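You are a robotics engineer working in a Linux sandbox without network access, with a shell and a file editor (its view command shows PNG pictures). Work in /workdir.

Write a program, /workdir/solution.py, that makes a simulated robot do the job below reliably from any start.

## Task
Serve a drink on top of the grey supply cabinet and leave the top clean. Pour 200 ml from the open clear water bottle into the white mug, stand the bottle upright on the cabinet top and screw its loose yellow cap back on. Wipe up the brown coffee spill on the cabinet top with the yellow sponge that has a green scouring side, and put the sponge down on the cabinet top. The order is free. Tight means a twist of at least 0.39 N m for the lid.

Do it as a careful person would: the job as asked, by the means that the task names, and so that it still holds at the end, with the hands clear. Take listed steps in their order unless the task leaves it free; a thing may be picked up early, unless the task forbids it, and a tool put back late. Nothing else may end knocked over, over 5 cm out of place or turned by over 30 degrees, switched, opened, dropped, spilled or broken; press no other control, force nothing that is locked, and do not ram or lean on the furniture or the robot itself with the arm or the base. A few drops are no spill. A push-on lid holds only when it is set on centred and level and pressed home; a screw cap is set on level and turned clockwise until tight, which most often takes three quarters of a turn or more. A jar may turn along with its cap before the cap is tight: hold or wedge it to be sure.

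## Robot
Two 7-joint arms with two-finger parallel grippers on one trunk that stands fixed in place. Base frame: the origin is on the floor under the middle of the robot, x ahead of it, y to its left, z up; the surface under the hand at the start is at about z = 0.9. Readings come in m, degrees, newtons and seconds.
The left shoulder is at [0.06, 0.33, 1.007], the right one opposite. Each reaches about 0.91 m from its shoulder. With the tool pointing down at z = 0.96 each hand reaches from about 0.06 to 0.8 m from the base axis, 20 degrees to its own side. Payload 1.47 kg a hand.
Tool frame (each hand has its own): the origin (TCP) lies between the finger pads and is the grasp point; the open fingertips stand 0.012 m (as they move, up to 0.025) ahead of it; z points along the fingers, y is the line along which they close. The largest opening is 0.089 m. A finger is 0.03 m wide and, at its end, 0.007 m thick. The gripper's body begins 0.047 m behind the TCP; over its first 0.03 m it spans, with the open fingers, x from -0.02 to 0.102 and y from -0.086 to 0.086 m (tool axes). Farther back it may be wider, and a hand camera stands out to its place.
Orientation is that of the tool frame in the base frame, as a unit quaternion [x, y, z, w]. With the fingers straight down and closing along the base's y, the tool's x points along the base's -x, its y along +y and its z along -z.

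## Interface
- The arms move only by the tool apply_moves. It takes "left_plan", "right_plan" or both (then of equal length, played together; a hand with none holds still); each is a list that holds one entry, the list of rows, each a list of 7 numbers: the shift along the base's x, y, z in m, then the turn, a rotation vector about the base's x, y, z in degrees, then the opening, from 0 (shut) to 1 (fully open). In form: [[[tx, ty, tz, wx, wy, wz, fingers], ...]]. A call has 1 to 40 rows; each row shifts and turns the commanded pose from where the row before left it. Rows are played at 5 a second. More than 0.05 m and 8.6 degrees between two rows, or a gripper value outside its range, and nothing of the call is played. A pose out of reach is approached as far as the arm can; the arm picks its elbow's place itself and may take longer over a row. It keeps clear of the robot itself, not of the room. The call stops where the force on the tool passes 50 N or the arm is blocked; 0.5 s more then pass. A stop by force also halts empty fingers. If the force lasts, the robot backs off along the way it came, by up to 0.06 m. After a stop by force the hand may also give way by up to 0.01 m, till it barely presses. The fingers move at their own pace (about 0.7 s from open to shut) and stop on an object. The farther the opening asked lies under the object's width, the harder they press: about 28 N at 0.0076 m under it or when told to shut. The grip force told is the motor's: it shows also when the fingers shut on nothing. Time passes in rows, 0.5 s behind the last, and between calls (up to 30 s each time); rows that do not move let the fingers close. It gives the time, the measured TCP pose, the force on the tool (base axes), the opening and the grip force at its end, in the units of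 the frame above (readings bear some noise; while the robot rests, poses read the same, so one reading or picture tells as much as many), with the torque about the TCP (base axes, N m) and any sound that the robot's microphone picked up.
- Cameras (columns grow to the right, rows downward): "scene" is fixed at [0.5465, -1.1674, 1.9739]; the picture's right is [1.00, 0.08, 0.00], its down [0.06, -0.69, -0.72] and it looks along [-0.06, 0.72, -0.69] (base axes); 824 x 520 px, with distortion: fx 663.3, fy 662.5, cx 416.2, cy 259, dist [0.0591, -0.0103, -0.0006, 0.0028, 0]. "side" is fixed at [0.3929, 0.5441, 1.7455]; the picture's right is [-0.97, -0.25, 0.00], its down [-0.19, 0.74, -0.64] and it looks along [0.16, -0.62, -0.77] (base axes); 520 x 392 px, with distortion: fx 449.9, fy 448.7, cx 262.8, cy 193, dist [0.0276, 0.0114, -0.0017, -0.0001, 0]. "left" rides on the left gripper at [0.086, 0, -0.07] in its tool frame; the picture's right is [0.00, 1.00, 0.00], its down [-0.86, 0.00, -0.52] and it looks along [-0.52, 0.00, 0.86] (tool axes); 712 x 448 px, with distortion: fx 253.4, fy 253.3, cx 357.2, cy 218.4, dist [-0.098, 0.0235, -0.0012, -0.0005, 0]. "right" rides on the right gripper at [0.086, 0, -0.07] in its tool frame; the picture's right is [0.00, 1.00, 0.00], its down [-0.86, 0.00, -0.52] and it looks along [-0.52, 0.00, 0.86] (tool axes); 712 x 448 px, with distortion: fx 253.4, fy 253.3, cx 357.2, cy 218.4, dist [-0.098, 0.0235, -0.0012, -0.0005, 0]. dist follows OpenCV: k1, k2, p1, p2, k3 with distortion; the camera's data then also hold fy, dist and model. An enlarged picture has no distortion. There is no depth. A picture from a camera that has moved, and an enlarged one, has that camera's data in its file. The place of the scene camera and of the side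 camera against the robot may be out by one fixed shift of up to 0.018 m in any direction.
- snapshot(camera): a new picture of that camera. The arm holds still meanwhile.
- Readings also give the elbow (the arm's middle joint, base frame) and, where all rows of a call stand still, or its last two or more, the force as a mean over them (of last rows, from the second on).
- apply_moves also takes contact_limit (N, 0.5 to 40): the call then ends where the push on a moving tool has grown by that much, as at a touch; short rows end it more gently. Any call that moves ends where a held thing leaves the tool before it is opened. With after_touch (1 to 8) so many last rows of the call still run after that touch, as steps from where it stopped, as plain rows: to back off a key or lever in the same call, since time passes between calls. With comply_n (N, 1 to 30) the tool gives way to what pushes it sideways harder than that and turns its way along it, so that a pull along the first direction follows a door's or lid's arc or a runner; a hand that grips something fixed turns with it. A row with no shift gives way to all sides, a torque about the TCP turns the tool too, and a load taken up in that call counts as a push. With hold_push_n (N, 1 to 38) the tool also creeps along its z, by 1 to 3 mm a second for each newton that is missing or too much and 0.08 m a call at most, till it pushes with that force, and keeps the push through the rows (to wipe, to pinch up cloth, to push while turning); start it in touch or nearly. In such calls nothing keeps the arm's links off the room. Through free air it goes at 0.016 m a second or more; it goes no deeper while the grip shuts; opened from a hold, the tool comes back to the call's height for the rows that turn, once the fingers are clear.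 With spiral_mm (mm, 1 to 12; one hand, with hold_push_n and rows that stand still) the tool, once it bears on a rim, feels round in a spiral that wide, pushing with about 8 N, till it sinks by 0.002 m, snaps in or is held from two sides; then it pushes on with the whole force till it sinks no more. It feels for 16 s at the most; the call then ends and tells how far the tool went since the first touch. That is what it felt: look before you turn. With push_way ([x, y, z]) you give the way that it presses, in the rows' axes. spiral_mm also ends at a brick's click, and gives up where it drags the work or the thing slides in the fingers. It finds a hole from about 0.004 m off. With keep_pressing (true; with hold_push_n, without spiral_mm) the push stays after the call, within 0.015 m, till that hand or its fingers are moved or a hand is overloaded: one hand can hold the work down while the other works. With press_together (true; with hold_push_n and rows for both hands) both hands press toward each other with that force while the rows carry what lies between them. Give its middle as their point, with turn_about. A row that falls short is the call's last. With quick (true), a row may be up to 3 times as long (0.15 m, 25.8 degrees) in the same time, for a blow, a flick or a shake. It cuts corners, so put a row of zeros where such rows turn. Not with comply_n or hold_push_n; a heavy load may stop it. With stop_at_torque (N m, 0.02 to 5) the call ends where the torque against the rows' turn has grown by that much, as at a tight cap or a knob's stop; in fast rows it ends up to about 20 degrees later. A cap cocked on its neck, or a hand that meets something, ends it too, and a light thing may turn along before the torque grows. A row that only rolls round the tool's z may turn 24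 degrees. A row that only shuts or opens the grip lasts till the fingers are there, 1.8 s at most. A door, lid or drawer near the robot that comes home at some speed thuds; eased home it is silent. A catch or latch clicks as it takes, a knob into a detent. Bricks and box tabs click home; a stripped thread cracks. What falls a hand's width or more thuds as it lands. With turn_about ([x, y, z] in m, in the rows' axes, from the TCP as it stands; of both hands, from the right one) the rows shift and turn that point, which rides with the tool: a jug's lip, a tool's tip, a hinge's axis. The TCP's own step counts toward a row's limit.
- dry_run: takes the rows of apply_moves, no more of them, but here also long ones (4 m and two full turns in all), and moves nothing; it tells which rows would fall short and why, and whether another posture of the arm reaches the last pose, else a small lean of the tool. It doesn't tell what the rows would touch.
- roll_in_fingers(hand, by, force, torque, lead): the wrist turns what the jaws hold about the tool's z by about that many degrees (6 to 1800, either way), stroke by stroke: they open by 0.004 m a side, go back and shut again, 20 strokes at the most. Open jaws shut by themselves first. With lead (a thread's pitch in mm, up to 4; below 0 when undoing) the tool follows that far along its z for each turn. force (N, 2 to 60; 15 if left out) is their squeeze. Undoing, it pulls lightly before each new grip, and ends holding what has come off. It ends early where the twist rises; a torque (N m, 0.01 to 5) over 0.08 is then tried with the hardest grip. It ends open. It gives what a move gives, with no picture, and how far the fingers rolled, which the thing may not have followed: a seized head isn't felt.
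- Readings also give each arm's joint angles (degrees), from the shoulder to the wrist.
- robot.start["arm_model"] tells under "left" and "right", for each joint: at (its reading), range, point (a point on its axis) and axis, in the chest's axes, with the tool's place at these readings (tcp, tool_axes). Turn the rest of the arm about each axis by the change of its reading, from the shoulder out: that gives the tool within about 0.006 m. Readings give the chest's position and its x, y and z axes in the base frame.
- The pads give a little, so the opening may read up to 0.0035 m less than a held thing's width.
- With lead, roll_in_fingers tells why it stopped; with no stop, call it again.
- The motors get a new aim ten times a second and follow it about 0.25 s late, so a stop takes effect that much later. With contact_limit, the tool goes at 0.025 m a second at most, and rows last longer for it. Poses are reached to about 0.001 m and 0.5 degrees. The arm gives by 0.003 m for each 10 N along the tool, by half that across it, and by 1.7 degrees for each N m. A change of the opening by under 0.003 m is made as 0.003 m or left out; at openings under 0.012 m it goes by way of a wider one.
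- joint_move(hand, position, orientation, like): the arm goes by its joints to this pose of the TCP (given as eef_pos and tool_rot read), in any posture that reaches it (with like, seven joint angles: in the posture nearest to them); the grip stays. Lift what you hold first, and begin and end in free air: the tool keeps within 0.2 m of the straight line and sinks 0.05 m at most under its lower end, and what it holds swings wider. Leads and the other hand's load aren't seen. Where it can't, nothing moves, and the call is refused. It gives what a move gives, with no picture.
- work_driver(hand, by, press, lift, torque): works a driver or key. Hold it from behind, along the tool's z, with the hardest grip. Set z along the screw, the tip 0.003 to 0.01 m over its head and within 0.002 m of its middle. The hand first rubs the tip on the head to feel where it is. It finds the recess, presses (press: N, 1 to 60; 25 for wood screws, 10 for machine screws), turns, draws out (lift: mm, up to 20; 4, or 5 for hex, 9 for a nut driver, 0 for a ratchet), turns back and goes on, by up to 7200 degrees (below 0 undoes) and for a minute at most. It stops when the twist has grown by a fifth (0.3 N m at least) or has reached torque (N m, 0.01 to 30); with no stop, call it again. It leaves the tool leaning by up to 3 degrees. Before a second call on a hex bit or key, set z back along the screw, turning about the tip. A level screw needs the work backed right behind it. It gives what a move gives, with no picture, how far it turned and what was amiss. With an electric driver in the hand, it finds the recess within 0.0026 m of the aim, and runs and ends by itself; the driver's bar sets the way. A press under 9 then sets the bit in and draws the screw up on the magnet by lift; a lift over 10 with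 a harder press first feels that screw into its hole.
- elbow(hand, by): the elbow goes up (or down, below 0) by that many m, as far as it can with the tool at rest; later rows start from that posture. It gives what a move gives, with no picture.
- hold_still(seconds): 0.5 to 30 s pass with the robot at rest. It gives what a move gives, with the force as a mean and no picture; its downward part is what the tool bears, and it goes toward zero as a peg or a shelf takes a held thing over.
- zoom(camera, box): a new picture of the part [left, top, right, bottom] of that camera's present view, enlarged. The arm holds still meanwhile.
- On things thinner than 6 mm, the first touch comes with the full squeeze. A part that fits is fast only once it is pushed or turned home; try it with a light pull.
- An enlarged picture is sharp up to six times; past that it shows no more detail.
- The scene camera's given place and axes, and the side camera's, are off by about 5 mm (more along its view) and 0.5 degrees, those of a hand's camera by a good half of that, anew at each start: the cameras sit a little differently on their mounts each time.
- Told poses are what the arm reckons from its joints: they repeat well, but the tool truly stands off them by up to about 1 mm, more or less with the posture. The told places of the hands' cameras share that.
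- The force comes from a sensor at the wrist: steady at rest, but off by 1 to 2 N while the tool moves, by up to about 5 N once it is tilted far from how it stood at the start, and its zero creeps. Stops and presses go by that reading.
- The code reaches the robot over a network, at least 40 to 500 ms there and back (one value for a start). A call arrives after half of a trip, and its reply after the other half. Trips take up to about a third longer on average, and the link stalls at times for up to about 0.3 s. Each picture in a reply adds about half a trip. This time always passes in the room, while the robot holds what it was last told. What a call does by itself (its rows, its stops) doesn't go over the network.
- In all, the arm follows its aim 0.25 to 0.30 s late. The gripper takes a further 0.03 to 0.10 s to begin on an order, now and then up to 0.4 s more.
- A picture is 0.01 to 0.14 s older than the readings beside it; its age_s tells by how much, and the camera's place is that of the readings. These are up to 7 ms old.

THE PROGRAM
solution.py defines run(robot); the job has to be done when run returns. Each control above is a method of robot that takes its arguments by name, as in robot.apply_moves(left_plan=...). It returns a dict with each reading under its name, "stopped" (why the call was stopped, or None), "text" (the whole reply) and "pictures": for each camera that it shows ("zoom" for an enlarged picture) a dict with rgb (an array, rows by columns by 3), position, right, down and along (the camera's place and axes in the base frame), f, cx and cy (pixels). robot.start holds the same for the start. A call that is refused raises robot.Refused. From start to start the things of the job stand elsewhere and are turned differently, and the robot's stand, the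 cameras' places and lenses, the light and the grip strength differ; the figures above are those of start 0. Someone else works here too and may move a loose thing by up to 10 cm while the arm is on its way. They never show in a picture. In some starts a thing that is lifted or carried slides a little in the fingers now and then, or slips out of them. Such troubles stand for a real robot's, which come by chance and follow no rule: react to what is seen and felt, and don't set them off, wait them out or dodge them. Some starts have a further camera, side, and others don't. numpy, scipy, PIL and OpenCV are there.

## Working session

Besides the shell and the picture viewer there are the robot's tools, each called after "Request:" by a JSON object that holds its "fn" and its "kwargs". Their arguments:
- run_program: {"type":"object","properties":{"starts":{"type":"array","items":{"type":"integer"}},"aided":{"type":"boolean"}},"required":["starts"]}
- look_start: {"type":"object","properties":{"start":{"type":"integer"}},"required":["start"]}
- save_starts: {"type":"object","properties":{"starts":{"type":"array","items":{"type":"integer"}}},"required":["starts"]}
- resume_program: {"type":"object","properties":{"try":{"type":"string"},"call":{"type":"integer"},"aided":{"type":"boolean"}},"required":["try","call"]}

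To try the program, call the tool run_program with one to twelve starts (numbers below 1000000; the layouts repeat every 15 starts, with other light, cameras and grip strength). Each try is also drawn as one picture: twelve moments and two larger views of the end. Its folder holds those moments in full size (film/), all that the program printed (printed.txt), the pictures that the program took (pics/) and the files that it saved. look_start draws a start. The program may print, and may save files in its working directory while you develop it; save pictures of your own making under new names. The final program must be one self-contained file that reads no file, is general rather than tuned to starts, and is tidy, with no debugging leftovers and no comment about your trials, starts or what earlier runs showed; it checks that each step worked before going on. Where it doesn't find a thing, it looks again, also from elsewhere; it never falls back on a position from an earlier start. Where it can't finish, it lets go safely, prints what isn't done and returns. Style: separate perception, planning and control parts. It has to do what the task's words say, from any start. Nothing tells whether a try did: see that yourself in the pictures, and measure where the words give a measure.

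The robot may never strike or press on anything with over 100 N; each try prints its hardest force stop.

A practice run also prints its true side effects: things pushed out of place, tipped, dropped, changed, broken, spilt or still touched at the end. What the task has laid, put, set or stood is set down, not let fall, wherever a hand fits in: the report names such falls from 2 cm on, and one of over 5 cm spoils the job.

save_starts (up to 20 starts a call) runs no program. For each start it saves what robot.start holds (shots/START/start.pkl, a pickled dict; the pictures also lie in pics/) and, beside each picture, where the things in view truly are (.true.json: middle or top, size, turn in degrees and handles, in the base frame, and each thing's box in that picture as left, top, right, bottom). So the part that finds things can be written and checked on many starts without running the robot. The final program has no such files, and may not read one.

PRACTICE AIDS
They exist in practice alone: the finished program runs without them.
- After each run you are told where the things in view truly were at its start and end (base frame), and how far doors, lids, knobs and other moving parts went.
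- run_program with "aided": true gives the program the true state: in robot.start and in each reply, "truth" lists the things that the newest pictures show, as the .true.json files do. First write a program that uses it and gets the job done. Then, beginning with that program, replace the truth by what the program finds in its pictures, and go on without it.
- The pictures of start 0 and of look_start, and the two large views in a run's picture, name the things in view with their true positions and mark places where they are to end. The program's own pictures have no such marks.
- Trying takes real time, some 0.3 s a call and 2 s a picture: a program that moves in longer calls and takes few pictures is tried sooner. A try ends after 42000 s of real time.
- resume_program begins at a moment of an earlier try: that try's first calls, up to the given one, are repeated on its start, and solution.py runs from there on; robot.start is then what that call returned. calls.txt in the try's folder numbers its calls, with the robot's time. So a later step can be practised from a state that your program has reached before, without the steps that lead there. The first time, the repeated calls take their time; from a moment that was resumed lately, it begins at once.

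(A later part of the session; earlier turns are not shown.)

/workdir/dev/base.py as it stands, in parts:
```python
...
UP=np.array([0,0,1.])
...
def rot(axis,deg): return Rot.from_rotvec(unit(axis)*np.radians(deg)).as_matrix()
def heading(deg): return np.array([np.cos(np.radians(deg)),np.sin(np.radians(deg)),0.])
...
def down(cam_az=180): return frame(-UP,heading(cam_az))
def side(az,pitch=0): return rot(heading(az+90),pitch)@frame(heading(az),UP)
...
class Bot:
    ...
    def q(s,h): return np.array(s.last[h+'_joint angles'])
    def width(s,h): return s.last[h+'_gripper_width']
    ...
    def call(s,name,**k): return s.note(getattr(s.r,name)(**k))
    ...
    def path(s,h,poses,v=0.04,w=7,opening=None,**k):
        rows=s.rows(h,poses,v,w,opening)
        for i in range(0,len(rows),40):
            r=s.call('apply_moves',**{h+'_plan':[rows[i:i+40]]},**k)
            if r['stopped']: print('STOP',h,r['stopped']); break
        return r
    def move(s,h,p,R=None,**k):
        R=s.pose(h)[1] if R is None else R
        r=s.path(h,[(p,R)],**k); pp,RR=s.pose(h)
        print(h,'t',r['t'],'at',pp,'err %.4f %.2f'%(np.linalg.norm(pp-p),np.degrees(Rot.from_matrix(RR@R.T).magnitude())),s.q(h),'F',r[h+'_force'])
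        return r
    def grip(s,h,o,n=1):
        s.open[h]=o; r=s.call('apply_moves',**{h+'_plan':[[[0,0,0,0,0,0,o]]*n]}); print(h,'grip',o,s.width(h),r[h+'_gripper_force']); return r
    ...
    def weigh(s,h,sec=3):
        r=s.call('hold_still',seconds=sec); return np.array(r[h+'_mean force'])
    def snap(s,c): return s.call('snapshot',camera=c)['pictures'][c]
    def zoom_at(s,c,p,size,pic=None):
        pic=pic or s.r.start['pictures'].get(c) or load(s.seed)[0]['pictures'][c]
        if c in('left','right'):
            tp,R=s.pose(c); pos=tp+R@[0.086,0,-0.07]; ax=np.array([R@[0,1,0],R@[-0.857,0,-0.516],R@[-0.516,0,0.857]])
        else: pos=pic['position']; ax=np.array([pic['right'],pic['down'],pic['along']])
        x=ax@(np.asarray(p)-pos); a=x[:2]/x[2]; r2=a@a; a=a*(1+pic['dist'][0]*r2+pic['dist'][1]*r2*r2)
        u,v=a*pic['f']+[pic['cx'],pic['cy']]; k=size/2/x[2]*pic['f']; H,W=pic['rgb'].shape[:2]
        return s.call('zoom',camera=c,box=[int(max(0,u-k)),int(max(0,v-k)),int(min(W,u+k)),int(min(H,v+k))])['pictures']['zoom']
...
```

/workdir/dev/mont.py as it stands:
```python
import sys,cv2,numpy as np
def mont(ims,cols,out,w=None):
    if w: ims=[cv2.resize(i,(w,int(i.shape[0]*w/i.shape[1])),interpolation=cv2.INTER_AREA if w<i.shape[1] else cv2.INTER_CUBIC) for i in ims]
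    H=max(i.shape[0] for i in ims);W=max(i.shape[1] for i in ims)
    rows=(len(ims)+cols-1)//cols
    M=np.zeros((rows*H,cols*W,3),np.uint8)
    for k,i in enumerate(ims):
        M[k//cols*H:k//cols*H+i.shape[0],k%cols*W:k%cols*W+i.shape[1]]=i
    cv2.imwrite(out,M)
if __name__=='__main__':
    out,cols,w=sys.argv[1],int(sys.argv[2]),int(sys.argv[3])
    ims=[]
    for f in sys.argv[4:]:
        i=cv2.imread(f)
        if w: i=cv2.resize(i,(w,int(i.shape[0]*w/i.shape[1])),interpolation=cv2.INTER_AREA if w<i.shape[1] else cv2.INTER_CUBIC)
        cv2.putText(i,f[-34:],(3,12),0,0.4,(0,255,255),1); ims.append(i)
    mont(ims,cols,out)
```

Request:
{"fn": "resume_program", "kwargs": {"try": "003_start1", "call": 16}}

```text
start 1: the program ran to its end; ended at 519 s after 241 calls; force stops 0; side effects: water bottle is still touched; sponge was laid on the spill, not wiped over it; picture: runs/006_start1/film.png
truly, at the start (base frame, m): water bottle middle [0.537, -0.092, 1.006], turned 162.0 degrees; mug middle [0.501, 0.105, 0.947], turned 88.0 degrees; supply cabinet top top [0.523, -0.18, 0.9], turned -90.0 degrees; sponge middle [0.4, 0.11, 0.916]; spray bottle trigger middle [0.62, 0.147, 1.125], turned to -0.0 degrees (shut 0.0, open 20.0); spray bottle middle [0.62, 0.11, 1.035], turned -90.0 degrees; lid middle [0.43, -0.12, 0.906], turned 90.0 degrees
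truly, at the end (base frame, m): water bottle middle [0.539, -0.09, 1.046], turned 162.0 degrees; mug middle [0.501, 0.105, 0.947], turned 88.0 degrees; supply cabinet top top [0.523, -0.18, 0.9], turned -90.0 degrees; sponge middle [0.4, 0.11, 0.916]; lid middle [0.43, -0.12, 0.906], turned 90.0 degrees; spray bottle middle [0.62, 0.11, 1.035], turned -90.0 degrees; spray bottle trigger middle [0.62, 0.147, 1.125], turned to -0.0 degrees (shut 0.0, open 20.0); dust cloth middle [0.519, -0.349, 0.903], its own corners [[0.674, -0.508, 0.903], [0.677, -0.205, 0.903], [0.373, -0.197, 0.904], [0.371, -0.499, 0.904]], 100% lying open
truly, parts that move: spray bottle trigger turns from 0 (shut) to 20 (open) degrees: -0 at the start, -0 to -0 on the way, -0 at the end
right t 30.7 at [ 0.537 -0.091  1.06 ] err 0.0008 0.23 [  30.3   -4.4  -23.7  138.5  112.1   67.  -139.4] F [-1.0, 4.2, -4.0]
still 36.3 141.9 mean [-0.988  4.139 -4.308  0.048 -0.439 -0.038] sd [0.155 0.059 0.151 0.075 0.121 0.033]
    [-4.21 -4.16 -4.12 -4.11 -4.1  -4.16 -4.15 -4.22 -4.29 -4.29 -4.28 -4.31 -4.34 -4.41 -4.44 -4.45 -4.51 -4.5  -4.52 -4.59]
2mm 144.5 193.1 mean [-0.759  4.054 -4.533  0.014 -0.491 -0.106] sd [0.131 0.071 0.095 0.044 0.042 0.029]
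    [-4.51 -4.46 -4.54 -4.56 -4.54 -4.56 -4.6  -4.53 -4.62 -4.6  -4.61 -4.52 -4.72 -4.48 -4.64 -4.61 -4.34 -4.44 -4.33 -4.45]
1cm 195.7 244.6 mean [-0.943  3.983 -4.532  0.016 -0.297 -0.133] sd [0.077 0.094 0.131 0.11  0.14  0.138]
    [-4.43 -4.37 -4.37 -4.39 -4.37 -4.34 -4.54 -4.54 -4.5  -4.4  -4.5  -4.66 -4.51 -4.65 -4.67 -4.74 -4.72 -4.73 -4.62 -4.59]
4cm 247.5 300.6 mean [-0.881  3.927 -4.531  0.022 -0.283 -0.125] sd [0.071 0.106 0.112 0.105 0.118 0.109]
    [-4.59 -4.69 -4.67 -4.69 -4.62 -4.69 -4.6  -4.53 -4.48 -4.59 -4.44 -4.57 -4.43 -4.5  -4.5  -4.41 -4.33 -4.33 -4.56 -4.41]
rot5 303.2 351.8 mean [-0.828  3.548 -4.438  0.135 -0.279 -0.176] sd [0.087 0.111 0.08  0.193 0.094 0.109]
    [-4.43 -4.42 -4.51 -4.34 -4.41 -4.45 -4.48 -4.59 -4.29 -4.51 -4.52 -4.35 -4.5  -4.52 -4.48 -4.41 -4.31 -4.47 -4.46 -4.32]
4cm 354.8 407.9 mean [-0.764  3.463 -4.386  0.197 -0.184 -0.356] sd [0.076 0.084 0.061 0.183 0.12  0.122]
    [-4.36 -4.38 -4.45 -4.43 -4.36 -4.45 -4.28 -4.26 -4.44 -4.41 -4.4  -4.35 -4.5  -4.35 -4.49 -4.35 -4.34 -4.36 -4.41 -4.36]
still2 413.5 519.1 mean [-0.912  3.52  -4.368  0.445 -0.28  -0.524] sd [0.064 0.058 0.064 0.042 0.062 0.095]
    [-4.32 -4.32 -4.32 -4.36 -4.32 -4.29 -4.29 -4.3  -4.31 -4.3  -4.34 -4.41 -4.44 -4.48 -4.48 -4.46 -4.41 -4.41 -4.39 -4.42]
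```

```bash
cd /workdir
cat > solution.py <<'E'
import sys; sys.path.insert(0,'/workdir/dev')
from base import *
np.set_printoptions(precision=4,suppress=True,linewidth=200)
PZ=np.array([0,.135,.187,.191,.199,.2,.213]);PR=np.array([.032,.032,.0135,.0165,.0165,.0135,.0135])
def look(target,az,el,dist):
    d=-heading(az)*np.cos(np.radians(el))-UP*np.sin(np.radians(el))
    R=rot(heading(az+90),(el-59))@down(az) if False else rot(heading(az+90),59-el)@down(az)
    return target-d*dist-R@[0.086,0,-0.07],R
def run(robot):
    b=Bot(robot); b.seed=1
    M=np.array([0.501,0.105,0.995]); az=75; h=0.12
    lip=np.array([0.213-h,0,0.0125])
    def pose(t):
        R=side(az,t); back=np.interp(t,[0,50],[0.08,0.010]); z=np.linspace(0,.213,100); r=np.interp(z,PZ,PR)
        rel=(np.c_[z-h,0*z,r]-lip)@R.T; s=rel@heading(az)-back
        up=max(0.945-0.995-rel[:,2].min(),(0.012-rel[s>-0.05,2]).max() if (s>-0.05).any() else 0)
        return M+UP*up-back*heading(az)-R@lip,R
    def W(n=''):
        w=b.weigh('right',1); print('   ',n,b.last['t'],w,b.truth['water bottle']['tilt']); return w
    b.move('left',*look(M-UP*0.02,150,50,0.27))
    b.snap('left'); b.zoom_at('left',M-UP*0.01,0.11)
    b.move('right',*pose(0))
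    b.path('right',[pose(t) for t in range(5,61,5)])
    W('ref')
    b.path('right',[pose(t) for t in np.arange(63,79,3)],w=3)
    for T in [80,82,84,86,88,89,90]:
        b.path('right',[pose(T)],w=0.5)
        W(T); b.weigh('right',8); W(T)
        if T>=84: b.zoom_at('left',M-UP*0.01,0.11)
    b.snap('right')
    b.path('right',[pose(t) for t in np.linspace(T-3,60,8)],w=4); W('ref')
    b.zoom_at('left',M-UP*0.01,0.11)
    b.path('right',[pose(t) for t in range(55,-1,-5)])
    S=np.array([0.36,-0.05,0.9]); R=side(100)
    b.move('right',S+UP*(h+0.04),R); b.move('right',S+UP*(h+0.006),R)
    b.move('right',S+UP*(h-0.004),R,contact_limit=4); print(b.truth['water bottle'])
    b.snap('right')
    b.move('left',*look(M-UP*0.02,180,59,0.2)); b.zoom_at('left',M-UP*0.01,0.11)
    print(b.truth['water bottle'])
E
```

```text
(no output)
```

Request:
{"fn": "resume_program", "kwargs": {"try": "003_start1", "call": 16, "aided": true}}

```text
start 1: the program ran to its end; ended at 145 s after 51 calls; force stops 0; side effects: water bottle is still touched; sponge was laid on the spill, not wiped over it; picture: runs/007_start1/film.png
truly, at the start (base frame, m): water bottle middle [0.537, -0.092, 1.006], turned 162.0 degrees; mug middle [0.501, 0.105, 0.947], turned 88.0 degrees; supply cabinet top top [0.523, -0.18, 0.9], turned -90.0 degrees; sponge middle [0.4, 0.11, 0.916]; spray bottle trigger middle [0.62, 0.147, 1.125], turned to -0.0 degrees (shut 0.0, open 20.0); spray bottle middle [0.62, 0.11, 1.035], turned -90.0 degrees; lid middle [0.43, -0.12, 0.906], turned 90.0 degrees
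truly, at the end (base frame, m): water bottle middle [0.359, -0.048, 1.007], turned -163.0 degrees; mug middle [0.501, 0.105, 0.947], turned 88.0 degrees; supply cabinet top top [0.523, -0.18, 0.9], turned -90.0 degrees; sponge middle [0.4, 0.11, 0.916]; lid middle [0.43, -0.12, 0.906], turned 90.0 degrees; spray bottle trigger middle [0.62, 0.147, 1.125], turned to -0.0 degrees (shut 0.0, open 20.0); spray bottle middle [0.62, 0.11, 1.035], turned -90.0 degrees; dust cloth middle [0.519, -0.349, 0.903], its own corners [[0.674, -0.508, 0.903], [0.677, -0.205, 0.903], [0.373, -0.197, 0.904], [0.371, -0.499, 0.904]], 100% lying open
truly, parts that move: spray bottle trigger turns from 0 (shut) to 20 (open) degrees: -0 at the start, -0 to -0 on the way, -0 at the end
left t 32.1 at [0.4338 0.1445 1.1256] err 0.0009 0.28 [  73.1  -24.1  -36.2  111.3  -15.6   79.9 -170.3] F [0.3, -0.1, 0.0]
right t 33.8 at [0.477  0.0156 1.065 ] err 0.0001 0.06 [  37.1   -5.2  -15.2  138.5  116.7   63.1 -140.5] F [-1.1, 3.9, -3.8]
    ref 38.5 [ 0.02  1.45 -3.82] 60
    80 43.5 [-0.02  0.56 -3.87] 80
    80 53.6 [-0.14  0.52 -3.67] 80
    82 56.8 [-0.07  0.34 -3.35] 82
    82 66.9 [-0.14  0.24 -3.23] 82
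    84 70.1 [-0.09  0.08 -3.03] 84
    84 80.3 [-0.06  0.17 -2.86] 84
    86 83.3 [-0.12  0.19 -2.92] 86
    86 93.5 [-0.06  0.21 -2.68] 86
    88 96.7 [-0.05  0.26 -2.36] 88
    88 106.8 [ 0.03  0.15 -2.16] 88
    89 109.5 [ 0.11  0.06 -2.14] 89
    89 119.6 [ 0.21  0.03 -2.07] 89
    90 122.5 [ 0.28  0.   -2.01] 90
    90 132.6 [ 0.41 -0.02 -1.84] 90
    ref 136.6 [ 0.32  1.25 -2.15] 60
right t 141.1 at [ 0.3598 -0.0498  1.0609] err 0.0009 0.50 [  35.8  -12.2  -28.8  146.3   84.2   87.9 -135.7] F [-1.0, 4.1, -1.7]
right t 141.8 at [ 0.3599 -0.0499  1.0255] err 0.0005 0.33 [  35.7   -6.2  -29.6  147.    85.2   90.3 -141.3] F [-1.2, 3.6, -2.5]
STOP right stopped in row 1 (right hand): the force on the tool changed by as much as was asked; the commanded pose now lies on the row's line, as far along as the tool got
right t 143.0 at [ 0.3597 -0.0498  1.02  ] err 0.0040 0.09 [  35.6   -5.7  -29.5  147.2   85.4   90.1 -142.2] F [-1.0, 3.6, -0.5]
{'name': 'water bottle', 'centre': [0.359, -0.048, 1.007], 'size': [0.064, 0.064, 0.213], 'yaw': -163.0, 'tilt': 0, 'foot_top_z': [0.9, 1.113]}
left t 144.7 at [0.4846 0.1056 1.0765] err 0.0009 0.41 [  70.     0.4  -42.2   98.6    0.1   81.2 -152. ] F [0.3, -0.1, 0.0]
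{'name': 'water bottle', 'centre': [0.359, -0.048, 1.007], 'size': [0.064, 0.064, 0.213], 'yaw': -163.0, 'tilt': 0, 'foot_top_z': [0.9, 1.113]}
```

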